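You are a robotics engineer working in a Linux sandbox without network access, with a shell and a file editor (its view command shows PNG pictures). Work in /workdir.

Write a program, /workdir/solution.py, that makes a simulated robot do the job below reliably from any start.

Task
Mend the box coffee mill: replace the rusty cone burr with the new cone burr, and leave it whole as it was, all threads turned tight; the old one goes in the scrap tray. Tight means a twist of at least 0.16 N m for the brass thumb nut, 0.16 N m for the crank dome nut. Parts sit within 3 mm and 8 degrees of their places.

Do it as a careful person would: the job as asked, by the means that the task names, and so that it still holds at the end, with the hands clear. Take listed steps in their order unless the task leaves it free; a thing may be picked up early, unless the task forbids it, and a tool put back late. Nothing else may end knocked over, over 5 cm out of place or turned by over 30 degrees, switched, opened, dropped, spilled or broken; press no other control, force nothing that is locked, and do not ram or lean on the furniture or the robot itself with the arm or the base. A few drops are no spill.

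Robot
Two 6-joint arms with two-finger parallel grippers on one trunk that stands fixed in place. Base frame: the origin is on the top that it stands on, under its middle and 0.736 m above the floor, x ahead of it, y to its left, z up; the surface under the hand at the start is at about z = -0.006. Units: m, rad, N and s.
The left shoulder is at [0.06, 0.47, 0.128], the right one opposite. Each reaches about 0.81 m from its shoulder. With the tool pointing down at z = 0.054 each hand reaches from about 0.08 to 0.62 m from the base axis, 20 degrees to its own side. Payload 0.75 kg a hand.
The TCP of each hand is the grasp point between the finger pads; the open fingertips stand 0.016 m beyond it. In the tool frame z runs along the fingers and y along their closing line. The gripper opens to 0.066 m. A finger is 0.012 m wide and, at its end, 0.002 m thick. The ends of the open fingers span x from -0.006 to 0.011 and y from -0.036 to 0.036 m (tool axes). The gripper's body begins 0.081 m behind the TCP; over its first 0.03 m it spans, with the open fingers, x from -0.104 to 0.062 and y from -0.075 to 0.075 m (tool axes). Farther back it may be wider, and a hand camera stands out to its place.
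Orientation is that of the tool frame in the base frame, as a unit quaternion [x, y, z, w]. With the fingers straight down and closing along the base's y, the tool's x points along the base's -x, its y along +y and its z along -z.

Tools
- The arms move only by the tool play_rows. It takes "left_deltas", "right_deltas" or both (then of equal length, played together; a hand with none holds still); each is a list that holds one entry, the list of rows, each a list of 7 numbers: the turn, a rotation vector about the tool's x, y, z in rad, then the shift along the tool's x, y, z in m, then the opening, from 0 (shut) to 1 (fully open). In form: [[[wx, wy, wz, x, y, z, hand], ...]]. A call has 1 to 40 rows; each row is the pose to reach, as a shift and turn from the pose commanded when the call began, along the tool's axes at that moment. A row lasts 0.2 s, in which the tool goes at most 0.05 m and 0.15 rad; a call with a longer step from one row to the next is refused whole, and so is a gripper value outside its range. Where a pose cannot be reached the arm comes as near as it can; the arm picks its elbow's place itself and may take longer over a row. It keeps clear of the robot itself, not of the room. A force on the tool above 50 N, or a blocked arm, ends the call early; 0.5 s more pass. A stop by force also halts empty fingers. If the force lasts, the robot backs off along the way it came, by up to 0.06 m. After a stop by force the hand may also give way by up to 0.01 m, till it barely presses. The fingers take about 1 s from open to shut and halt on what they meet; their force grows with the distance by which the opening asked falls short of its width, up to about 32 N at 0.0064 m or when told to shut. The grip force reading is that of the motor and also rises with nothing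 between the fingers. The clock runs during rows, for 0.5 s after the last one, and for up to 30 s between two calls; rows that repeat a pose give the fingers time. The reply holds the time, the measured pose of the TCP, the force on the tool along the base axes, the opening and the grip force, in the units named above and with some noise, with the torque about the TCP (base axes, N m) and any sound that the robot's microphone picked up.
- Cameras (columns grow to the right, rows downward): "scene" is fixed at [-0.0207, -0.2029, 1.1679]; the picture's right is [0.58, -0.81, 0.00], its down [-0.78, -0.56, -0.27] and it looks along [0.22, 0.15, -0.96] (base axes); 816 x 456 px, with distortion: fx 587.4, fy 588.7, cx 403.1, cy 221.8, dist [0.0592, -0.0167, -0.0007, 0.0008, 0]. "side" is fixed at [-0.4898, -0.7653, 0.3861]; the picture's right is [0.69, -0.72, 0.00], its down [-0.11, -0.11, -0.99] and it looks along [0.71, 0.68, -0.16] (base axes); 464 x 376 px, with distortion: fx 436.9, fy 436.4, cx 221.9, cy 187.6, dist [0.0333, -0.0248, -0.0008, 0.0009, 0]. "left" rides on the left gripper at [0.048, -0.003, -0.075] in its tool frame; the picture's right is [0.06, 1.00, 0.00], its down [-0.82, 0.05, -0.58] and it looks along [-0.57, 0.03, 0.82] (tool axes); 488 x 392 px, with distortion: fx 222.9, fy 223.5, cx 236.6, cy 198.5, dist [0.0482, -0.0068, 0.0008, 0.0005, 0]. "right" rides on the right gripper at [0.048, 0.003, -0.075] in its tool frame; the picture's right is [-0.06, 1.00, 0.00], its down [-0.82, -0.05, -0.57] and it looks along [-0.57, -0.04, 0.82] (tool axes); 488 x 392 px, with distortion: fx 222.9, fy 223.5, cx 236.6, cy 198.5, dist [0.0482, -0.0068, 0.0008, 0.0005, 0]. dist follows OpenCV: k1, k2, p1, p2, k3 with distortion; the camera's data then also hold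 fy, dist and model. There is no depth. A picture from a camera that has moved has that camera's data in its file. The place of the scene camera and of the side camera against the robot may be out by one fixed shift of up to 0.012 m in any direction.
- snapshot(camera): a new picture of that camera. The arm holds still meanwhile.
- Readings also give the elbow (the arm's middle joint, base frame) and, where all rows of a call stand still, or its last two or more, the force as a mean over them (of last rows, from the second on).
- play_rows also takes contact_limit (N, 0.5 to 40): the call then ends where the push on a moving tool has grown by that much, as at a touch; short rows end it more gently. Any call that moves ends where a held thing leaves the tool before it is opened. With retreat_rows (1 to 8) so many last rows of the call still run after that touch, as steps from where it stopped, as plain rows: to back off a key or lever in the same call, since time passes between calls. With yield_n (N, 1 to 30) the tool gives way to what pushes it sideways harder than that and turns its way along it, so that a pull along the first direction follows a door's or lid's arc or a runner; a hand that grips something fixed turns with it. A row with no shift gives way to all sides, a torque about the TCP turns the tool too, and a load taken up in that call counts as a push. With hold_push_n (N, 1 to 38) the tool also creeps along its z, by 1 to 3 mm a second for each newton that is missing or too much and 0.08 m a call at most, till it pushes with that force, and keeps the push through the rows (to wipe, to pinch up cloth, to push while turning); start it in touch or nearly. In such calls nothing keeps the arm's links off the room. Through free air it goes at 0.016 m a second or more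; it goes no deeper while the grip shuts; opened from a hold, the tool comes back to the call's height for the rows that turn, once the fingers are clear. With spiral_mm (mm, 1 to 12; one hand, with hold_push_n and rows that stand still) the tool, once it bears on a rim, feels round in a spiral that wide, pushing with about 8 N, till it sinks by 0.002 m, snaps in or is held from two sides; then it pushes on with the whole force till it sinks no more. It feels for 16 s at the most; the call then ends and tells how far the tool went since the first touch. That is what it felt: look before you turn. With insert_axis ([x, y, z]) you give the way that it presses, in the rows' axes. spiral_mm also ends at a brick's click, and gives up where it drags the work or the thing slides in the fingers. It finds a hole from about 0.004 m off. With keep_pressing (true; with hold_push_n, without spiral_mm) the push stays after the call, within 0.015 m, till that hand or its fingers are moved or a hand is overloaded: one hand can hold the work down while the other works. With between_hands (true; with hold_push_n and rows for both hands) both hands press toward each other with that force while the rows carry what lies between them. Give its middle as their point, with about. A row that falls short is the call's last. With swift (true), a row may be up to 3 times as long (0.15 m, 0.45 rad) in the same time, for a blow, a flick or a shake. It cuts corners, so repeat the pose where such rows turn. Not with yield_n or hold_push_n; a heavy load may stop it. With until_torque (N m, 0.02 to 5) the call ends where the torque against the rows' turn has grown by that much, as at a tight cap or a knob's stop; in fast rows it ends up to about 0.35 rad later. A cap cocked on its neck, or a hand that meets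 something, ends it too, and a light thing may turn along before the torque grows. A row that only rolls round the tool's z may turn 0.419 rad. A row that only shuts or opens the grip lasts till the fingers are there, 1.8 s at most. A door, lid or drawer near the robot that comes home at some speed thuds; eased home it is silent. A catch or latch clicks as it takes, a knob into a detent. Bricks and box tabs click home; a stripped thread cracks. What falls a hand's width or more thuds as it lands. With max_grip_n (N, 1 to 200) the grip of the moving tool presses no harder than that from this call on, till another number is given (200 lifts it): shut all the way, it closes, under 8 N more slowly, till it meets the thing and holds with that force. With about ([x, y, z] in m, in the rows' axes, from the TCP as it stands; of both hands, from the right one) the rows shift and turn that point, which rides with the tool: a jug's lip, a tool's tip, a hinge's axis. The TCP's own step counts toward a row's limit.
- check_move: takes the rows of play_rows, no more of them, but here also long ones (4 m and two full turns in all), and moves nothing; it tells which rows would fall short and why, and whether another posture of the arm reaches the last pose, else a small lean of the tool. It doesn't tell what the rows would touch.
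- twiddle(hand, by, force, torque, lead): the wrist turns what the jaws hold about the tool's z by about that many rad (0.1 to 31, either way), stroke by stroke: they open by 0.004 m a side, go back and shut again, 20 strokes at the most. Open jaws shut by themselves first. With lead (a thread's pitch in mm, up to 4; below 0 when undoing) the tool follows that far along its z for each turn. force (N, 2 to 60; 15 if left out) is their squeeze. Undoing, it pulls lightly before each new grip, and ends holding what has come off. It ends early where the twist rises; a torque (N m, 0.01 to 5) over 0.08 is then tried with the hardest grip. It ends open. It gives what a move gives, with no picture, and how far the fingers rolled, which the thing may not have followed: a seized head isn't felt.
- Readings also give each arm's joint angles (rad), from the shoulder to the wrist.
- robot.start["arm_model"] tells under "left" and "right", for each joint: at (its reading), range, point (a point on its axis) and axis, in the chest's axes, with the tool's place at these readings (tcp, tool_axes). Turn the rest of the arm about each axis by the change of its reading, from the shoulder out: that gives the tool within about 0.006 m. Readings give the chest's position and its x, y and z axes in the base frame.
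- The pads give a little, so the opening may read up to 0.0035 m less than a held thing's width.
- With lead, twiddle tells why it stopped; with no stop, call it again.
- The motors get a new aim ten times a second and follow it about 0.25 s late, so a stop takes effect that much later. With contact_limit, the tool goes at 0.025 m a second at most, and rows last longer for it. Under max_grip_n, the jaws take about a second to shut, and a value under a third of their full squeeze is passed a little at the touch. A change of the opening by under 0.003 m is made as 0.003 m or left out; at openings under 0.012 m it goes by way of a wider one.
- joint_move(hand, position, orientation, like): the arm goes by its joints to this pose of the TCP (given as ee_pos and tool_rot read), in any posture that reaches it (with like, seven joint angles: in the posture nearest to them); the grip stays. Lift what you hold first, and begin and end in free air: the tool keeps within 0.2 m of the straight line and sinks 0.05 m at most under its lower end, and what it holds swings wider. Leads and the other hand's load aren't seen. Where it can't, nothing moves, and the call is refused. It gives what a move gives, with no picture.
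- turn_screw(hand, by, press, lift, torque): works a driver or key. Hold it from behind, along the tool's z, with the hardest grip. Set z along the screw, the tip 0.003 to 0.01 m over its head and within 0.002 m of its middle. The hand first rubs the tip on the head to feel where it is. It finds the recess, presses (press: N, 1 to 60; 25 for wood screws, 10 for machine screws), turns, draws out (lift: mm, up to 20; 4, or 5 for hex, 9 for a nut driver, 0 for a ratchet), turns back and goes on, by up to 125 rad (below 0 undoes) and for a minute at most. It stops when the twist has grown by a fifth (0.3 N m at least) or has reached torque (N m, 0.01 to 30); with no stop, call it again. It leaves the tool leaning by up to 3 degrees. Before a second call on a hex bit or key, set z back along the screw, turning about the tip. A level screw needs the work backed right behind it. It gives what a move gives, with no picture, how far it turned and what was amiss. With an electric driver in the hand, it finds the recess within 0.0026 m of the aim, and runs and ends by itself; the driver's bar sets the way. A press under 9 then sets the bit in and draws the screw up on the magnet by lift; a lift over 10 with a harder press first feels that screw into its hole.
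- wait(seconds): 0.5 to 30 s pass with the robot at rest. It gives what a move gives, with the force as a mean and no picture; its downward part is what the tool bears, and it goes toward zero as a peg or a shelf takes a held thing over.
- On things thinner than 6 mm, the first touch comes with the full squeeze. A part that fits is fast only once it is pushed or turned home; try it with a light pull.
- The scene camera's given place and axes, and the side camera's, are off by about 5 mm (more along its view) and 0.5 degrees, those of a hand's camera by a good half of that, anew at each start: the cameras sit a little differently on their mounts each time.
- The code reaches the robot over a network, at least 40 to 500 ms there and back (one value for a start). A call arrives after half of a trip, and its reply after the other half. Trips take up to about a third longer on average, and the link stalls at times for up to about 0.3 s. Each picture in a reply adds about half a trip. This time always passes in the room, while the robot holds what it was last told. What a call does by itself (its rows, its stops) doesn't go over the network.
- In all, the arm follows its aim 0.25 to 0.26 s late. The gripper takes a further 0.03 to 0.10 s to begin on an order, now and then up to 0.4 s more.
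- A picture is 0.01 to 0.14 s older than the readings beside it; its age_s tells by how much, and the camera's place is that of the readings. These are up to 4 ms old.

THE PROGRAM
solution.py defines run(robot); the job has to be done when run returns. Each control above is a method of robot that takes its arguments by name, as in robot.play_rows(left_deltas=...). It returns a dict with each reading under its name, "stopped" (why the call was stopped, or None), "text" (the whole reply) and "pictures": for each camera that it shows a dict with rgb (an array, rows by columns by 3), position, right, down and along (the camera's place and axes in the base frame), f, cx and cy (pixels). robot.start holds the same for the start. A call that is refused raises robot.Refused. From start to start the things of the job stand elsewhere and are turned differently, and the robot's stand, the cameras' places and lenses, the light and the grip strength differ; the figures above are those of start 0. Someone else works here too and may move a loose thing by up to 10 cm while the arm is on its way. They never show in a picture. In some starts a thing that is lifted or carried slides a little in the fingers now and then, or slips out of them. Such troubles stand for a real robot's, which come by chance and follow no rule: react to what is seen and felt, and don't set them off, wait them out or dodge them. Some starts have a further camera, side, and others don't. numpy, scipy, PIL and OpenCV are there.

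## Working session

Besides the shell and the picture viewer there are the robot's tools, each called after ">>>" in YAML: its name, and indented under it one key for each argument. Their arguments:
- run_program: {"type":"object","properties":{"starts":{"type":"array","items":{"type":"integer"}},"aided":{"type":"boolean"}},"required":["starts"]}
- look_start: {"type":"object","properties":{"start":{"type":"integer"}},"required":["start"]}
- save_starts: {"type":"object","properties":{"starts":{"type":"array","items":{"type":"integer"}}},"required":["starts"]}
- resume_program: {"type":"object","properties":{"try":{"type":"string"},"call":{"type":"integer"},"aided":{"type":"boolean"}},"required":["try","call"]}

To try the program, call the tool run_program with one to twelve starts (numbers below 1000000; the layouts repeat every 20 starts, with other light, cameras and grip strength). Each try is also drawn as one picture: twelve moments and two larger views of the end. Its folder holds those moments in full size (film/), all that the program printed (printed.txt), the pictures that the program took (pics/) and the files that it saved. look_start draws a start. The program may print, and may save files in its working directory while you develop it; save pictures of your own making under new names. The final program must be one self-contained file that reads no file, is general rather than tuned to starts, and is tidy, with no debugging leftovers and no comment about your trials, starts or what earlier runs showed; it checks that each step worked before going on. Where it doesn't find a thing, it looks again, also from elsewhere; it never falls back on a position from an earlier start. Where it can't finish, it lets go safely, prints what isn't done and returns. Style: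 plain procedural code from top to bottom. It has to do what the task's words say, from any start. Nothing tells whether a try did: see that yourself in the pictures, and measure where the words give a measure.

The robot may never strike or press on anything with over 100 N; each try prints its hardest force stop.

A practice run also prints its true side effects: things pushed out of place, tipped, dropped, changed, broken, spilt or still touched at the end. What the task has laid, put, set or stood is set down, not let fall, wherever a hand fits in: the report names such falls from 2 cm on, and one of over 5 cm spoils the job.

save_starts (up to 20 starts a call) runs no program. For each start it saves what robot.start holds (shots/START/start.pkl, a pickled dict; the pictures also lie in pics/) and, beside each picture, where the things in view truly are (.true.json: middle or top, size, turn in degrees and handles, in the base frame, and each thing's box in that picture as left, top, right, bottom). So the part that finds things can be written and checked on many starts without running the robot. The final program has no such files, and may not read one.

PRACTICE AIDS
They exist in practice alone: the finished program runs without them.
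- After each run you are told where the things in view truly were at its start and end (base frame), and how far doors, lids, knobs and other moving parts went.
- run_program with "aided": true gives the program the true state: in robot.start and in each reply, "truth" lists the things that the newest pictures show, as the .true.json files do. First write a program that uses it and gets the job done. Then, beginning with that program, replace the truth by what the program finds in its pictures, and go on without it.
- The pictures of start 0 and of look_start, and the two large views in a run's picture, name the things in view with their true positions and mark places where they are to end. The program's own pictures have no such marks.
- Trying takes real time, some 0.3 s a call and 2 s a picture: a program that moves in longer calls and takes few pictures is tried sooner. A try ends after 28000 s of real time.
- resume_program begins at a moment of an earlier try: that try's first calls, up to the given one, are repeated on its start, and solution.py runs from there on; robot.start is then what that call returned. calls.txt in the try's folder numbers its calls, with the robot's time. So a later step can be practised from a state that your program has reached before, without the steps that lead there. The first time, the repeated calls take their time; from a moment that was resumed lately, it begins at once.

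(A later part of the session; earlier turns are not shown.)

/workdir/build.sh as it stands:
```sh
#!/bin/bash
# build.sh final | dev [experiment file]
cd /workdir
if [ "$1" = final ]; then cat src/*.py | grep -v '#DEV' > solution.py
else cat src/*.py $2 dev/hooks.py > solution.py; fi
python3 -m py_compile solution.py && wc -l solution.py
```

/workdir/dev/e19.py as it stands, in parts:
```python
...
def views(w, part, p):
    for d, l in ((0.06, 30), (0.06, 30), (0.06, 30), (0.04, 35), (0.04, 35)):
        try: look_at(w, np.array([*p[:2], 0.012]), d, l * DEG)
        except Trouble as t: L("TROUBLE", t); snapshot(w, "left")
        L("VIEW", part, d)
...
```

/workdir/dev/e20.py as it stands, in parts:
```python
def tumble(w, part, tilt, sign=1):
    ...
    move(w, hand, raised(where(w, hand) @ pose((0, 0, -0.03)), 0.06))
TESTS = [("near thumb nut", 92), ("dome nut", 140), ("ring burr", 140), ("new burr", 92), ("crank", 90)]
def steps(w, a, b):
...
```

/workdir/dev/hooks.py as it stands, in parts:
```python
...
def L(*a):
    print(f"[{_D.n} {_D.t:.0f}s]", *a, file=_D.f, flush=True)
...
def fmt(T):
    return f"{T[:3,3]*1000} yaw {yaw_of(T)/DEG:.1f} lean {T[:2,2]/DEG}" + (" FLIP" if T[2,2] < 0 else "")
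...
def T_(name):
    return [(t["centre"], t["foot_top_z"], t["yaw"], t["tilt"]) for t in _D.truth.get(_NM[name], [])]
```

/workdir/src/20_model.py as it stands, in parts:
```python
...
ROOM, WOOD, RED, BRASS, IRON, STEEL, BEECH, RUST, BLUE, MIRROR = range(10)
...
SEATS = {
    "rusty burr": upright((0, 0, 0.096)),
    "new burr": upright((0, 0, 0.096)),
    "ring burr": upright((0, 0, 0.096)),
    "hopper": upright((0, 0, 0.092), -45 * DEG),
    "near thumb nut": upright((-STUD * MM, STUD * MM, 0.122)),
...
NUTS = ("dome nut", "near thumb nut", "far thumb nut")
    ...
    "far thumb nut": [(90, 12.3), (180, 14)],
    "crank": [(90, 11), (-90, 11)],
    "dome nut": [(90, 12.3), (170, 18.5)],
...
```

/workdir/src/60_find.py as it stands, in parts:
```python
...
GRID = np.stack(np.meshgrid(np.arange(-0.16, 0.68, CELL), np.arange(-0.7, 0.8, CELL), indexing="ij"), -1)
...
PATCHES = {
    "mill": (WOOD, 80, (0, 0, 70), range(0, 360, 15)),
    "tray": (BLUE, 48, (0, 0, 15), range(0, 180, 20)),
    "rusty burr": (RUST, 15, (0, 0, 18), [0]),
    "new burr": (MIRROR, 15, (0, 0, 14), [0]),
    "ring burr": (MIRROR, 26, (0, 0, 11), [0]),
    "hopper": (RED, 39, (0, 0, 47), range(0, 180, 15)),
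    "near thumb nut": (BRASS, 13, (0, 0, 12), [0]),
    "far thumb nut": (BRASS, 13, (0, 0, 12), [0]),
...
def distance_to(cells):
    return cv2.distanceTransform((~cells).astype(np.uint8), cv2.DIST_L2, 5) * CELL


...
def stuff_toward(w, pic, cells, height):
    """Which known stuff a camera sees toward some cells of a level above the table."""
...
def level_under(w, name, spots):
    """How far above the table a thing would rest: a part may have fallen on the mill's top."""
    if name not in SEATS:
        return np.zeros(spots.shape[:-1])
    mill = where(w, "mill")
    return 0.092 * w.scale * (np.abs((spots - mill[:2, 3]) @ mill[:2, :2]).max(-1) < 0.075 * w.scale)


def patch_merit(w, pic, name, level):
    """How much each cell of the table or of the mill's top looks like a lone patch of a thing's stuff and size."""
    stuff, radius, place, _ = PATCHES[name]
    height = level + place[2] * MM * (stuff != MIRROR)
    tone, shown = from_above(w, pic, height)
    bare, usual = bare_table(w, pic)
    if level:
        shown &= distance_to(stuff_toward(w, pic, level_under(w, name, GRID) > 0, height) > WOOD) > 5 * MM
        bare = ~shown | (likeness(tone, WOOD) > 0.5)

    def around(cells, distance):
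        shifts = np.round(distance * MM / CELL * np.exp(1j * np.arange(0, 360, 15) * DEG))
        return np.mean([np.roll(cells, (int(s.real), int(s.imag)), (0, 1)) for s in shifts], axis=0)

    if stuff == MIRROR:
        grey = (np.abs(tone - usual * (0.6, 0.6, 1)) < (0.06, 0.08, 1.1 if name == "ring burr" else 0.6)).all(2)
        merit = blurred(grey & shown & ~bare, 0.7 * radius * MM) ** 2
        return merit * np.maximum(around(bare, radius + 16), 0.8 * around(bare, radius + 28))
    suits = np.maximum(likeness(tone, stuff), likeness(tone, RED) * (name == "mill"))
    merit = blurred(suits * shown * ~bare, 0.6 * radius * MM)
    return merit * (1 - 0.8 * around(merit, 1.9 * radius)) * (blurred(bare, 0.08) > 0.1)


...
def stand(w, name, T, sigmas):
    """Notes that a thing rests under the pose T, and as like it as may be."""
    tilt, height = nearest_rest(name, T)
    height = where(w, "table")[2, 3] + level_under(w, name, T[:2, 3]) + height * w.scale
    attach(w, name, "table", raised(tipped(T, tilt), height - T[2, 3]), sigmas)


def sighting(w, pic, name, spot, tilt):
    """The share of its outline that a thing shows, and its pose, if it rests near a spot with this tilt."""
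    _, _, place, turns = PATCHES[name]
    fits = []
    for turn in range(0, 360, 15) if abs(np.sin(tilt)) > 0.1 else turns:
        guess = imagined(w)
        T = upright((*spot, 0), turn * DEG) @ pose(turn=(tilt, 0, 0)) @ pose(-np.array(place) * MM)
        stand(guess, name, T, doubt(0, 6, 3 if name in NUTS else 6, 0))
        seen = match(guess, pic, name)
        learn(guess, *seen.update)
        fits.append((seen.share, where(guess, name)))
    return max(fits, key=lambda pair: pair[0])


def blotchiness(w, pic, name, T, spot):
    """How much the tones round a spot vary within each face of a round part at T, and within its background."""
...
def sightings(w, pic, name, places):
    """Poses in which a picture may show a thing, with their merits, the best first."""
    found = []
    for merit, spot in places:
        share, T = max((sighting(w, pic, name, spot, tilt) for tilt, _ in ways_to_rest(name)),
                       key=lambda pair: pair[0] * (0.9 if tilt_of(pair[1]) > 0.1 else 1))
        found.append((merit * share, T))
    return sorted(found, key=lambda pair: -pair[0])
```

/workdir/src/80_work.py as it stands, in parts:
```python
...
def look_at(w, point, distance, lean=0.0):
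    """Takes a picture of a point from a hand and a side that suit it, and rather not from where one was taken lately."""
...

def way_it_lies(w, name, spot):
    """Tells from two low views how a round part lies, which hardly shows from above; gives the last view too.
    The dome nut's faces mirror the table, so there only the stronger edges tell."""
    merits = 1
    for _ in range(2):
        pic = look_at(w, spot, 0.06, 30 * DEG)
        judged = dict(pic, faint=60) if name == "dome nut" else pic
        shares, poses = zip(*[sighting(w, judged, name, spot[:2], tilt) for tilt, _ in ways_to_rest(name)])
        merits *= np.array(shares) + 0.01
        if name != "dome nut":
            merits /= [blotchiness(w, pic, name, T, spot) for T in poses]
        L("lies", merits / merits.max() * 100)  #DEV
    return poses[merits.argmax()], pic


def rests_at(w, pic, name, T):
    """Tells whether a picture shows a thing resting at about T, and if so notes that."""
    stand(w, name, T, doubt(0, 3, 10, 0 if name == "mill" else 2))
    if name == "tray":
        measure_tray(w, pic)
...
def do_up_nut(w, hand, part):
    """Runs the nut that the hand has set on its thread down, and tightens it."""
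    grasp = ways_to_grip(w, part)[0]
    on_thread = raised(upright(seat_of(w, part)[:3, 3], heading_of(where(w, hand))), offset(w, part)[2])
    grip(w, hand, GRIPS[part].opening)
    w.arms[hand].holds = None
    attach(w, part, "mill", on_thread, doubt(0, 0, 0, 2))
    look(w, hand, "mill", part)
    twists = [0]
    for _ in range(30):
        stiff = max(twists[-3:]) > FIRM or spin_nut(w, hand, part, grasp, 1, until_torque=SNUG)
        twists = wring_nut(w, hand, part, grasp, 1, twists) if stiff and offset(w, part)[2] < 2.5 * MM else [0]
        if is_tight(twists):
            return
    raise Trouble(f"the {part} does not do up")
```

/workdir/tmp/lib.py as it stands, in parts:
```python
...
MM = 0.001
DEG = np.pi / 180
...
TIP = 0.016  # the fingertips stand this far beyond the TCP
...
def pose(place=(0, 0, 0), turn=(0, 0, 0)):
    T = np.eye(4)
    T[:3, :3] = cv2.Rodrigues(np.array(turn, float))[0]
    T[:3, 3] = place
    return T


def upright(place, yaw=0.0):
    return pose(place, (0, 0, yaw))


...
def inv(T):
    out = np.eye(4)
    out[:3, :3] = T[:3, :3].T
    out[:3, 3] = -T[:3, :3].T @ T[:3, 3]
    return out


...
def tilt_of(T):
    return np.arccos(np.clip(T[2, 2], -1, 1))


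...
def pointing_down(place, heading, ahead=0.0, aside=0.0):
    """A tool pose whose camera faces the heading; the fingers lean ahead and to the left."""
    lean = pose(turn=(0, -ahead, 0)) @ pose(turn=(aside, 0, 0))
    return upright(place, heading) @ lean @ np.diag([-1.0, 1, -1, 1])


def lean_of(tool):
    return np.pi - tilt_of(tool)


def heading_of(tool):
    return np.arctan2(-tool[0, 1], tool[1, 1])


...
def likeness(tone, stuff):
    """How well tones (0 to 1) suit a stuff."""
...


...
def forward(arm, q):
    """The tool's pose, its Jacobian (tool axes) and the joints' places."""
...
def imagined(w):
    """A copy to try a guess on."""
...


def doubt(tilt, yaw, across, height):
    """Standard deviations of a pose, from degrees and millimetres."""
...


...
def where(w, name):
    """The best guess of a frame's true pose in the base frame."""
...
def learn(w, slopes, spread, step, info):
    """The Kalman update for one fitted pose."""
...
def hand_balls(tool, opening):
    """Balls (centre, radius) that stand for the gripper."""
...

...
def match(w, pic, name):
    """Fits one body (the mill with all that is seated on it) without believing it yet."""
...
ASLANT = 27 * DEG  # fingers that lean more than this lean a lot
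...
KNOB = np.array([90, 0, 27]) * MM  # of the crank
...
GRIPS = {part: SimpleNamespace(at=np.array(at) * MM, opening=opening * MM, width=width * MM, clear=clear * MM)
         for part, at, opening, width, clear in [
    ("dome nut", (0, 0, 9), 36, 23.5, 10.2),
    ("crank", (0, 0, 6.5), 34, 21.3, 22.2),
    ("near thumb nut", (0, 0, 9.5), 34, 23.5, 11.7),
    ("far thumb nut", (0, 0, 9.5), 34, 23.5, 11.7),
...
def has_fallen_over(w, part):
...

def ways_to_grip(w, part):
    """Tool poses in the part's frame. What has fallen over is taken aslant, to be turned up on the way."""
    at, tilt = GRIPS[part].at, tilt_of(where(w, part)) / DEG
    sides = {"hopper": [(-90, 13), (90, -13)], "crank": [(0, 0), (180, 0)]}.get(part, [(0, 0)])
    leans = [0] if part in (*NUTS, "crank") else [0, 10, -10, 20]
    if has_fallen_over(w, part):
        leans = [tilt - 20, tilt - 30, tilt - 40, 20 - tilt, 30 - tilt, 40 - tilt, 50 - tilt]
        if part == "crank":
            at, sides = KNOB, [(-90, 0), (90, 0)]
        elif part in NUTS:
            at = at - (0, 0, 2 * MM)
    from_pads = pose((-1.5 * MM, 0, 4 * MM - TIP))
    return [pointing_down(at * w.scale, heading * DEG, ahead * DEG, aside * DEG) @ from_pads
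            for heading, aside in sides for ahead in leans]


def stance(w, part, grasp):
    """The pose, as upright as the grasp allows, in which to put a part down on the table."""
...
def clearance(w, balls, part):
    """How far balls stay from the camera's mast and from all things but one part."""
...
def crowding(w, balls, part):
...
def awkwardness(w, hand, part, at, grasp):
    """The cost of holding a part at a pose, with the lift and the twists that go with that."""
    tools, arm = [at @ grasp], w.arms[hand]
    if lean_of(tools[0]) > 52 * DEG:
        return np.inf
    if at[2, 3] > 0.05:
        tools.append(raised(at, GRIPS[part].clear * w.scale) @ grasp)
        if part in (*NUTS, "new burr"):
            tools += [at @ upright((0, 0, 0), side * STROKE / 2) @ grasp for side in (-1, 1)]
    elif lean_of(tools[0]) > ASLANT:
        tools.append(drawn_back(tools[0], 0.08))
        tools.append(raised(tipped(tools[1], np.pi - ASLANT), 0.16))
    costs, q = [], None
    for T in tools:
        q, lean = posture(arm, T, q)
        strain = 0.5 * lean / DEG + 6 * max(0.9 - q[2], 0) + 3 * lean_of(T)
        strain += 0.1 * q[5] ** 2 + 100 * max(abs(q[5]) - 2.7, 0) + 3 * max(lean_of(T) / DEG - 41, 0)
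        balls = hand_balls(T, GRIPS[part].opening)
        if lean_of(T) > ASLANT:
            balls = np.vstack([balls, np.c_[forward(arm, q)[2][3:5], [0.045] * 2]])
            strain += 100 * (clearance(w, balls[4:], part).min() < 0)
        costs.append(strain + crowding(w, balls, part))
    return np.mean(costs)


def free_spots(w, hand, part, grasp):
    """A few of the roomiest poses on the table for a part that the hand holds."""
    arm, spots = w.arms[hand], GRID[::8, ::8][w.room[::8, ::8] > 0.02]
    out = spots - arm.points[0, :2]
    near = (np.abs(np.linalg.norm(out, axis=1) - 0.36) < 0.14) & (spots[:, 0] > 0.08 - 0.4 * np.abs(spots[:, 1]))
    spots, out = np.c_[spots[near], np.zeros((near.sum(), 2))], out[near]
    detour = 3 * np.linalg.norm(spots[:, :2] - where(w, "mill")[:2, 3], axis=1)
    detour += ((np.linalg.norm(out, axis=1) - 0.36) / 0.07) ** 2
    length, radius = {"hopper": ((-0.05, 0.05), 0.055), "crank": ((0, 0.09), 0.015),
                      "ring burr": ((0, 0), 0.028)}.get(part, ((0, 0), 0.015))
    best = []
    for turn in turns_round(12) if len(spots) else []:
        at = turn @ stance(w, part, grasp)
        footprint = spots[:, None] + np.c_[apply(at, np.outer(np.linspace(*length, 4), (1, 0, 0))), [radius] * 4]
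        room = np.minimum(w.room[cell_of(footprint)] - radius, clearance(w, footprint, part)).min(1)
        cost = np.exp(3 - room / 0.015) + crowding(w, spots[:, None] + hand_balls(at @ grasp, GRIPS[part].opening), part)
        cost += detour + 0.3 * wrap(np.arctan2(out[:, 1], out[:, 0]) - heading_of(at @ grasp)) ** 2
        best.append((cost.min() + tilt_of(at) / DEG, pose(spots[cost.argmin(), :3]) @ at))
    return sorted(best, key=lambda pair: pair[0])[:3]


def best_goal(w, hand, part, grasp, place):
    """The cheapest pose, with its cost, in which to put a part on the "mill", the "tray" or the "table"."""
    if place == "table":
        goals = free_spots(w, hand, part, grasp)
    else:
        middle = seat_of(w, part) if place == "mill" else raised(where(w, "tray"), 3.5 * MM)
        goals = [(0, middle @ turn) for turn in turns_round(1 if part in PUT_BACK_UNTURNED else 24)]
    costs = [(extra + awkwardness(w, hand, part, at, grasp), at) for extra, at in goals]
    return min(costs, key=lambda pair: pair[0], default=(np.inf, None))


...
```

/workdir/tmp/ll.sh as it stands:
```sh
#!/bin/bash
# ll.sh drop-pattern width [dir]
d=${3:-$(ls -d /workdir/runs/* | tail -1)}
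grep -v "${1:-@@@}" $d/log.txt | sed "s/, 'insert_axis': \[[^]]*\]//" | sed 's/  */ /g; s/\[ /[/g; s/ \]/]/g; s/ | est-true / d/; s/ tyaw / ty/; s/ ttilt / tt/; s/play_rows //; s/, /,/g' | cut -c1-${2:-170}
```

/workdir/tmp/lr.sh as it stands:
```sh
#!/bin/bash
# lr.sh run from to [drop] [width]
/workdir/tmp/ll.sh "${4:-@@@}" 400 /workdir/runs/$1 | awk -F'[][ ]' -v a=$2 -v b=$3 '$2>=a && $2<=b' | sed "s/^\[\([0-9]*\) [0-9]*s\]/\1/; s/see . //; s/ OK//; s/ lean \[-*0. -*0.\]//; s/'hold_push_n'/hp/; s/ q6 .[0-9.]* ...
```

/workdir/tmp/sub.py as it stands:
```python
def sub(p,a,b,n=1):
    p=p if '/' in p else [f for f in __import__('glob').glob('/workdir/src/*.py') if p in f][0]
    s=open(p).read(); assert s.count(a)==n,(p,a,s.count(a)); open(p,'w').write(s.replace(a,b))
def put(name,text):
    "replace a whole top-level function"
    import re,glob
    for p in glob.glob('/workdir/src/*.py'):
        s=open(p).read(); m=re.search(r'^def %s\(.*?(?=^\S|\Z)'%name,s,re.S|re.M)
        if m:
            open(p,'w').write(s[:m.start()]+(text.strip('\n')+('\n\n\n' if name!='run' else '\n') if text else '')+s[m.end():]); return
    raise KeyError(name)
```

View /workdir/runs/042_start40/film.png

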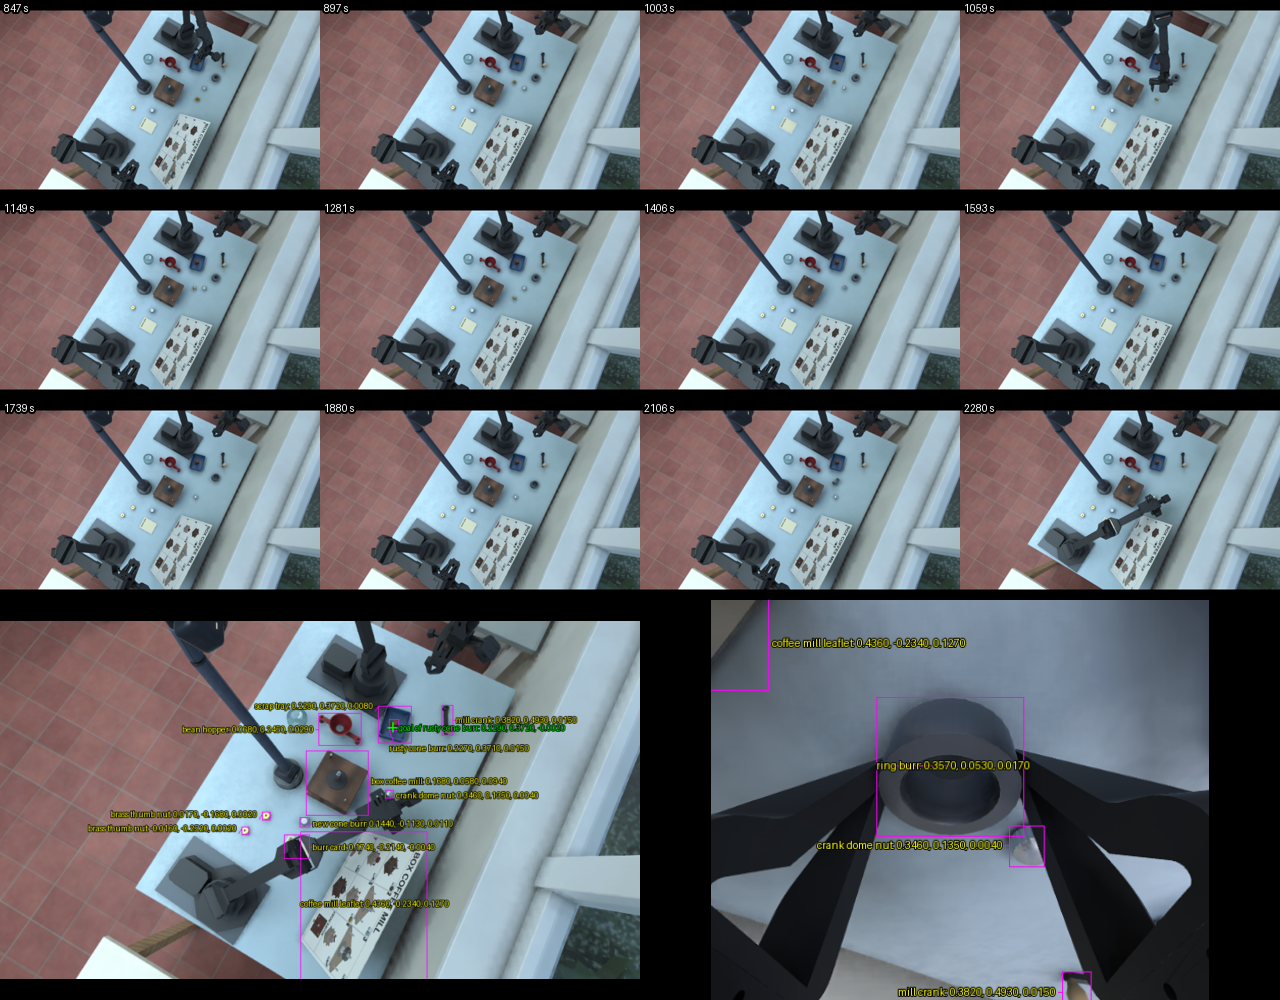

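```bash
cd /workdir/tmp && cat > ed.py <<'E'
from sub import *
sub('60_','(BRASS, 13, (0, 0, 12), [0])','(BRASS, 13, (0, 0, 10), [0])',2)
put('sighting','''
def poses_at(name, spot):
    """The poses to try for a thing whose patch is at a spot."""
    _, _, place, turns = PATCHES[name]
    return [upright((*spot[:2], 0), turn * DEG) @ pose(turn=(tilt, 0, 0)) @ pose(-np.array(place) * MM)
            for tilt, _ in ways_to_rest(name) for turn in (range(0, 360, 15) if abs(np.sin(tilt)) > 0.1 else turns)]


def sighting(w, pic, name, T):
    """The share of its outline that a thing shows, and its pose, if it rests at about T."""
    guess = imagined(w)
    stand(guess, name, T, doubt(0, 6, 3 if name in NUTS else 6, 0))
    seen = match(guess, pic, name)
    learn(guess, *seen.update)
    return seen.share, where(guess, name)
''')
sub('60_','''max((sighting(w, pic, name, spot, tilt) for tilt, _ in ways_to_rest(name)),''','''max((sighting(w, pic, name, T) for T in poses_at(name, spot)),''')
put('way_it_lies','''
def way_it_lies(w, name, spot):
    """Tells from low views how a round part lies, which hardly shows from above; gives the last view too.
    The dome nut's faces mirror the table, so there only the stronger edges tell."""
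    merits = 1
    for count in range(5):
        pic = look_at(w, spot, 0.06, 30 * DEG)
        judged = dict(pic, faint=60) if name == "dome nut" else pic
        shares, poses = map(np.array, zip(*[sighting(w, judged, name, T) for T in poses_at(name, spot)]))
        merits *= shares + 0.01
        if name != "dome nut":
            merits /= [blotchiness(w, pic, name, T, spot) for T in poses]
        best = poses[merits.argmax()]
        rivals = merits[poses[:, :3, 2] @ best[:3, 2] < 0.5]
        L("lies", fmt(best), f"{merits.max() / rivals.max():.2f} view {heading_of(w.views[-1])/DEG:.0f} {lean_of(w.views[-1])/DEG:.0f}", T_(name))  #DEV
        if count and merits.max() > 1.6 * rivals.max():
            break
    return best, pic
''')
sub('70_','leans = [tilt - 20, tilt - 30, tilt - 40, 20 - tilt, 30 - tilt, 40 - tilt, 50 - tilt]','leans = [tilt - lean for lean in (0, 20, 30, 40)] + [lean - tilt for lean in (0, 20, 30, 40, 50)]')
sub('70_','''        if lean_of(T) > ASLANT:
            balls = np.vstack([balls, np.c_[forward(arm, q)[2][3:5], [0.045] * 2]])
            strain += 100 * (clearance(w, balls[4:], part).min() < 0)
''','''        if lean_of(T) > ASLANT or tilt_of(at) > 45 * DEG:
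            balls = np.vstack([balls, np.c_[forward(arm, q)[2][3:5], [0.045] * 2]])
            strain += 150 * (clearance(w, balls[6:], part).min() < -3 * MM) + 100 * (q[2] < 0.8)
''')
sub('70_','''def free_spots(''','''def grasps_needed(at, grasp):
    """A grasp and, for a part that is not upright at that pose, those that can turn it further."""
    T = at @ grasp
    leans = (-40 * DEG, 40 * DEG) if tilt_of(at) > 45 * DEG else ()
    return [grasp] + [inv(at) @ pointing_down(T[:3, 3], heading_of(T), lean) for lean in leans]


def free_spots(''')
sub('70_','''        cost = np.exp(3 - room / 0.015) + crowding(w, spots[:, None] + hand_balls(at @ grasp, GRIPS[part].opening), part)
''','''        balls = np.vstack([hand_balls(at @ needed, GRIPS[part].opening) for needed in grasps_needed(at, grasp)])
        cost = np.exp(3 - room / 0.015) + crowding(w, spots[:, None] + balls, part)
''')
sub('70_','''    costs = [(extra + awkwardness(w, hand, part, at, grasp), at) for extra, at in goals]''',
'''    costs = [(extra + sum(awkwardness(w, hand, part, at, needed) for needed in grasps_needed(at, grasp)), at)
             for extra, at in goals]''')
sub('../dev/tumble.py','52','46',2)
sub('../dev/e20.py','52)','46)',2)
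sub('../dev/e20.py','''TESTS = [("near thumb nut", 92), ("dome nut", 140), ("ring burr", 140), ("new burr", 92), ("crank", 90)]''','''TESTS = [("new burr", 92), ("crank", 90), ("ring burr", 92)]''')
E
python3 ed.py; cd ..; ./build.sh dev dev/e20.py
```

```text
2000 solution.py
```

>>> resume_program:
  try: "033_start41"
  call: 228
  aided: true

```text
start 41: the program ran to its end; ended at 914 s after 76 calls; force stops 0; side effects: none; picture: runs/043_start41/film.png
truly, at the start (base frame, m): new cone burr middle [0.175, -0.179, 0.014], turned -164.0 degrees; ring burr middle [0.236, -0.037, 0.11], turned -95.0 degrees; bean hopper middle [0.236, -0.037, 0.129], turned -50.0 degrees; mill crank middle [0.188, -0.033, 0.192], turned 175.0 degrees; brass thumb nut middle [0.186, 0.023, 0.135], turned 175.0 degrees; brass thumb nut middle [0.286, -0.098, 0.134], turned -168.0 degrees; crank dome nut middle [0.236, -0.037, 0.194], turned -95.0 degrees; rusty cone burr middle [0.236, -0.037, 0.114], turned -95.0 degrees; scrap top [0.343, 0.215, 0.001], turned -115.0 degrees; box coffee mill middle [0.236, -0.037, 0.096], turned -95.0 degrees; box mill drawer middle [0.221, -0.036, 0.028], slid to 0.0 (shut 0.0, open 0.079); burr card middle [0.2, -0.315, -0.001], turned -95.0 degrees; coffee mill leaflet middle [0.462, -0.353, 0.136], turned -99.0 degrees; scrap tray middle [0.343, 0.215, 0.011], turned -115.0 degrees
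truly, at the end (base frame, m): new cone burr middle [0.175, -0.179, 0.014], turned -164.0 degrees; ring burr middle [0.236, -0.036, 0.11], turned -95.0 degrees; bean hopper middle [0.236, -0.036, 0.129], turned -50.0 degrees; mill crank middle [0.378, 0.393, 0.018], turned 146.0 degrees; brass thumb nut middle [0.457, 0.209, 0.005], turned 149.0 degrees; brass thumb nut middle [0.286, -0.097, 0.134], turned -169.0 degrees; crank dome nut middle [0.047, -0.168, 0.007], turned -109.0 degrees; rusty cone burr middle [0.236, -0.037, 0.114], turned -95.0 degrees; scrap top [0.343, 0.215, 0.001], turned -115.0 degrees; scrap tray middle [0.343, 0.215, 0.011], turned -115.0 degrees; box coffee mill middle [0.235, -0.037, 0.096], turned -95.0 degrees; box mill drawer middle [0.22, -0.036, 0.028], slid to 0.0 (shut 0.0, open 0.079); coffee mill leaflet middle [0.462, -0.353, 0.136], turned -99.0 degrees; burr card middle [0.2, -0.315, -0.001], turned -95.0 degrees; water flask middle [0.01, 0.124, 0.04], turned -104.0 degrees
truly, parts that move: box mill drawer slides from 0 (shut) to 79 (open) mm: 0 at the start, 0 to 0 on the way, 0 at the end
Trouble: the near thumb nut has slipped out of the fingers
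```

>>> resume_program:
  try: "033_start40"
  call: 387
  aided: true

```text
start 40: the program ran to its end; ended at 1370 s after 203 calls; force stops 0; side effects: none; picture: runs/044_start40/film.png
truly, at the start (base frame, m): new cone burr middle [0.144, -0.113, 0.011], turned 177.0 degrees; ring burr middle [0.165, 0.066, 0.107], turned -86.0 degrees; bean hopper middle [0.165, 0.066, 0.127], turned -41.0 degrees; mill crank middle [0.117, 0.063, 0.19], turned -176.0 degrees; brass thumb nut middle [0.105, 0.118, 0.132], turned 177.0 degrees; brass thumb nut middle [0.225, 0.014, 0.132], turned 116.0 degrees; crank dome nut middle [0.165, 0.066, 0.192], turned -86.0 degrees; rusty cone burr middle [0.165, 0.066, 0.112], turned -86.0 degrees; scrap top [0.229, 0.372, -0.002], turned -74.0 degrees; scrap tray middle [0.229, 0.372, 0.008], turned -74.0 degrees; coffee mill leaflet middle [0.426, -0.227, 0.127], turned -87.0 degrees; box coffee mill middle [0.165, 0.066, 0.094], turned -86.0 degrees; box mill drawer middle [0.15, 0.065, 0.025], slid to 0.0 (shut 0.0, open 0.079); burr card middle [0.174, -0.214, -0.004], turned -86.0 degrees
truly, at the end (base frame, m): new cone burr middle [0.065, -0.237, 0.011], turned 137.0 degrees; ring burr middle [0.395, 0.565, 0.006], turned -44.0 degrees; bean hopper middle [0.068, 0.245, 0.029], turned 180.0 degrees; mill crank middle [0.31, 0.181, 0.008], turned 89.0 degrees; brass thumb nut middle [0.372, 0.131, 0.002], turned -27.0 degrees; brass thumb nut middle [0.017, -0.168, 0.002], turned -176.0 degrees; crank dome nut middle [0.373, 0.23, 0.004], turned -174.0 degrees; rusty cone burr middle [0.227, 0.371, 0.015], turned -1.0 degrees; scrap top [0.229, 0.372, -0.002], turned -74.0 degrees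; scrap tray middle [0.229, 0.372, 0.008], turned -74.0 degrees; coffee mill leaflet middle [0.426, -0.227, 0.127], turned -87.0 degrees; burr card middle [0.174, -0.214, -0.004], turned -86.0 degrees
truly, parts that move: box mill drawer slides from 0 (shut) to 79 (open) mm: 0 at the start, 0 to 0 on the way, 0 at the end
```

```bash
cd /workdir; for r in 043_start41 044_start40; do tmp/lr.sh $r 0 1000 "@@" 200 | grep -E "TROUBLE|TUMBLED|RESULT|plan|lies|real" | sed 's/(array.*//; s/ lean \[[^]]*\]//; s/(\[[^]]*\],\[[^]]*\],/(/g' | cut -c1-120 ; done
```

```text
15 lies [251.4 -112. 7.4] yaw -163.1 1.45 view 40 30 []
17 lies [245.2 -117.4 7.6] yaw 175.8 1.35 view 100 30 []
19 lies [247.6 -110.7 6.9] yaw -163.7 3.53 view 20 30 []
35 lies [-60.3 282.8 11.] yaw 0.0 FLIP 1.38 view 160 30 []
37 lies [-60.1 282.4 11.] yaw 0.0 FLIP 2.22 view 160 30 []
40 plan near thumb nut table left cost 134.2 other 678.7 heading 165 lean 140 
54 TROUBLE the near thumb nut has slipped out of the fingers ['attempt','put_aside','set_down','move','play','send']
63 lies [463.9 283.8 6.9] yaw 102.9 1.66 view 40 30 [(149.0,0),(-169.0,0)]
66 lies [467.9 287.4 7.5] yaw 105.0 1.65 view -60 30 [(149.0,0),(-169.0,0)]
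73 lies [455.7 213.9 -5.3] yaw 0.0 1.30 view -100 30 [(149.0,0),(-169.0,0)]
76 lies [455.5 212.1 -5.5] yaw 0.0 1.70 view 40 30 [(149.0,0),(-169.0,0)]
76 real 226.5132279396057 cpu 38.757874546000004
2 plan new burr table right cost 16.2 other 75.7 heading -165 lean 38 
18 TUMBLED new burr
28 lies [128.2 -121.2 12.8] yaw 105.8 FLIP 1.10 view 20 30 [(15.0,102)]
30 lies [127.9 -121.4 12.9] yaw 103.3 FLIP 1.26 view 20 30 [(15.0,102)]
33 lies [126.2 -121.9 12.7] yaw 104.5 FLIP 2.16 view 140 30 [(15.0,102)]
35 plan new burr table right cost 137.2 other 215.0 heading 15 lean 102 
59 lies [-17.7 -253.4 13.2] yaw -92.4 FLIP 1.39 view -0 30 [(-146.0,102)]
61 lies [-17.4 -253.6 13.3] yaw -92.0 FLIP 1.65 view -20 30 [(-146.0,102)]
63 plan new burr table right cost 48.5 other 530.0 heading -2 lean 52 
88 lies [64.4 -235.8 -3.9] yaw 0.0 1.55 view -20 30 [(137.0,0)]
90 lies [64.1 -235.5 -3.9] yaw 0.0 2.13 view -40 30 [(137.0,0)]
90 RESULT new burr True
92 plan crank table left cost 77.2 other inf heading -149 lean 38 
107 TUMBLED crank
116 plan crank table left cost 219.6 other inf heading -150 lean 90 
139 RESULT crank True
141 plan ring burr table left cost 12.6 other inf heading 105 lean 38 
157 TUMBLED ring burr
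166 lies [396.2 352.8 23.2] yaw 12.3 1.73 view 80 30 [(-165.0,90)]
169 lies [396.2 350.4 23.6] yaw 15.6 2.07 view -80 30 [(-165.0,90)]
171 plan ring burr table left cost 24.0 other inf heading -75 lean 50 
199 lies [390.9 565.1 -4.] yaw 0.0 1.54 view 60 30 [(-44.0,0)]
201 lies [389.7 564.9 -3.9] yaw 0.0 2.21 view 80 30 [(-44.0,0)]
201 RESULT ring burr True
203 real 447.2365436553955 cpu 82.513991776
```

```bash
cd /workdir; tmp/lr.sh 043_start41 49 55 "" 170 | sed 's/(array.*//' | head -12; tmp/lr.sh 043_start41 13 20 " \. " 100;  tmp/lr.sh 044_start40 112 139 " \. " 170 | sed 's/(array.*//'; cd runs/044_start40/ov; python3 -c "
import cv2,numpy as np,glob
f=[x for x in sorted(glob.glob('*_l.jpg')) if 113<=int(x[:4])<=139]; print(f)
f=[f[0]]+f[-3:]+['../../043_start41/ov/'+x for x in sorted(__import__('os').listdir('../../043_start41/ov')) if 50<=int(x[:4])<=54][-2:]
im=[cv2.resize(cv2.imread(x),(440,352)) for x in f]; im+=[im[0]*0]*(6-len(im))
cv2.imwrite('/workdir/tmp/a.png',np.vstack([np.hstack(im[:3]),np.hstack(im[3:])]))"
```

```text
49 . l 1 [-0.7 0.2 0.6 -1. 4.4 -3.7] p [-54.7 272.3 18.7] F [0.4,-0.2,0.5] Tz -0.04 w 0.0342 
50 . l 2 [0. 0. 0. 0. 0. 0.] p [-54.7 272.6 18.7] F [1.5,0.4,0.3] Tz -0.13 w 0.0246 
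51 near thumb nut 0.36 chi 0.5 [-59.8 282.8 11.4] yaw 0.1 lean [0.2 -0.2] FLIP d[0.2 1.8 -1.] ty65.0 tt180
51 >> set_down left near thumb nut table
52 . l 40 [-0.4 63. -93.9 332.7 -129.1 -404.] p [475.3 288.5 104.2] F [-0.2,-0.7,3.1] Tz 0.13 w 0.0215 
53 near thumb nut NO 0.01 chi 0.1 [478.6 292. 96.4] yaw 130.9 lean [14.9 54.4] FLIP d[1.5 13. 90.1] ty138.0 tt0
54 . l 3 [0.2 0.3 -0.7 -37.4 2. 51.7] p [475.5 288.8 99.1] F [-0.4,-0.1,-0.9] Tz 0.08 w 0.0 !{ row 1: the held thing left the tool; the commanded pose is now the measured
54 TROUBLE the near thumb nut has slipped out of the fingers ['attempt','put_aside','set_down','move','play','send']
54 >> recover near thumb nut
54 >> clear_hands
55 . l 2 [0. 0. 0. 0. 0. 0.] p [475.5 288.8 99.1] F [-0.3,1.2,-0.5] Tz 0.07 w 0.0139 
13 near thumb nut NO 0.15 chi 0.7 [340.2 -87.1 7.3] yaw -134.7 lean [-40.7 40.3] 
13 near thumb nut 0.65 chi 1.5 [246.1 -93.4 102.6] yaw -0.6 lean [-0.6 -57.3] 
15 lies [251.4 -112. 7.4] yaw -163.1 lean [-16.6 54.8] 1.45 view 40 30 []
17 lies [245.2 -117.4 7.6] yaw 175.8 lean [4.2 57.1] 1.35 view 100 30 []
19 lies [247.6 -110.7 6.9] yaw -163.7 lean [-16.1 55.] 3.53 view 20 30 []
19 near thumb nut NO 0.14 chi 1.4 [247.6 -110.7 103.7] yaw -163.7 lean [-16.1 55.] 
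19 sighting near thumb nut 0.50 [346.4 437.2 7.1] yaw -45.5 lean [-40.9 -40.2]
19 >> confirm near thumb nut
112 mill 0.64 chi 1.0 [168. 60.3 -3.7] yaw 5.3 s 1.055 d[0. -0.7 1.7] ty-85.0 tt0
112 >> find_again crank
112 >> find crank
112 >> confirm crank
114 crank 0.53 chi 0.7 [327.3 519.4 9.3] yaw -59.7 lean [49.5 28.9] d[-4.7 -1.6 1.3] ty-60.0 tt76
114 >> put_aside crank
116 plan crank table left cost 219.6 other inf heading -150 lean 90 
119 crank 0.38 chi 1.0 [328.5 519.3 8.8] yaw -59.7 lean [49.5 28.9] d[-3.5 -1.7 0.8] ty-60.0 tt76
121 crank 0.32 chi 0.8 [328.8 519.7 8.8] yaw -60.1 lean [49.6 28.6] d[-3.4 -1.6 0.8] ty-60.0 tt76
124 crank 0.29 chi 1.0 [328.8 520. 8.5] yaw -60.4 lean [49.8 28.3] d[-3.5 -1.5 0.5] ty-60.0 tt76
125 >> take_hold left crank
127 crank 0.40 chi 1.4 [328.1 520.5 6.9] yaw -60.8 lean [50. 27.9] FLIP d[-4.5 -1.4 -2.1] ty-60.0 tt76
127 >> set_down left crank table
130 crank JUMP(0.41) 0.52 chi 2.6 [13.9 -1.4 3. 0.6 -3. 0.1] [320.8 132.4 102.1] yaw 91.4 lean [-55.7 -0.5] d[-2.4 0.1 0.9] ty91.0 tt74
134 >> let_go left crank table
137 crank 0.36 chi 1.9 [326.8 133.4 8.1] yaw 90.7 lean [-57.3 -0.7] d[-4.3 0.1 -0.6] ty89.0 tt76
137 >> find crank
137 >> confirm crank
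139 crank 0.37 chi 0.3 [323.8 134.1 -3.4] yaw 88.6 d[15. 1.1 9.1] ty89.0 tt76
139 RESULT crank True
['0114_l.jpg', '0119_l.jpg', '0121_l.jpg', '0124_l.jpg', '0127_l.jpg', '0130_l.jpg', '0137_l.jpg', '0139_l.jpg']
```

View /workdir/tmp/a.png

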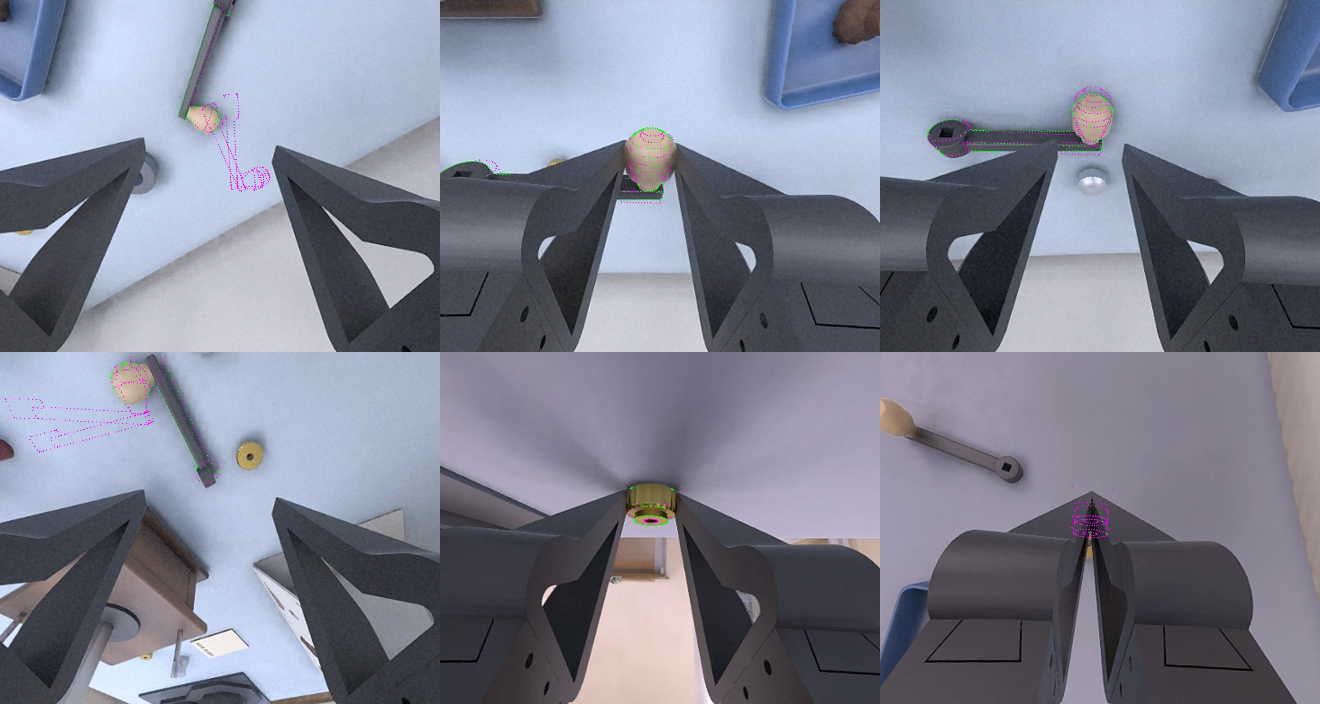

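```bash
cd /workdir/tmp && cat > ed.py <<'E'
from sub import *
sub('20_','[(90, 11), (-90, 11)]','[(76, 10.7), (-76, 10.7)]')
put('ways_to_grip','''
def ways_to_grip(w, part):
    """Tool poses in the part's frame. What has fallen over is taken aslant, to be turned up on the way."""
    at, tilt, beyond = GRIPS[part].at, tilt_of(where(w, part)) / DEG, 0
    sides = {"hopper": [(-90, 13), (90, -13)], "crank": [(0, 0), (180, 0)]}.get(part, [(0, 0)])
    leans = [0] if part in (*NUTS, "crank") else [0, 10, -10, 20]
    if has_fallen_over(w, part):
        leans, beyond = [tilt - lean for lean in (0, 20, 30, 40)] + [lean - tilt for lean in (0, 20, 30, 40, 50)], 4 * MM
        if part == "crank":
            at, sides = KNOB, [(-90, 0), (90, 0)]
        elif part in NUTS:
            at = at - (0, 0, 1.5 * MM)
    from_pads = pose((-1.5 * MM, 0, 4 * MM - TIP))
    return [upright(at * w.scale, heading * DEG)
            @ pointing_down((beyond * np.sign(ahead), 0, 0), 0, ahead * DEG, aside * DEG) @ from_pads
            for heading, aside in sides for ahead in leans]
''')
sub('60_','''    if level:
        shown &= distance_to(stuff_toward(w, pic, level_under(w, name, GRID) > 0, height) > WOOD) > 5 * MM
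        bare = ~shown | (likeness(tone, WOOD) > 0.5)
''','''    if name in SEATS:
        known = stuff_toward(w, pic, level_under(w, name, GRID) > 0 if level else shown & ~bare, height)
        shown &= distance_to(~np.isin(known, (ROOM, WOOD if level else BLUE))) > 4 * MM
    if level:
        bare = ~shown | (likeness(tone, WOOD) > 0.5)
''')
E
python3 ed.py; cd ..; ./build.sh dev; rm -rf tmp/src_045; cp -r src tmp/src_045
```

```text
1951 solution.py
```

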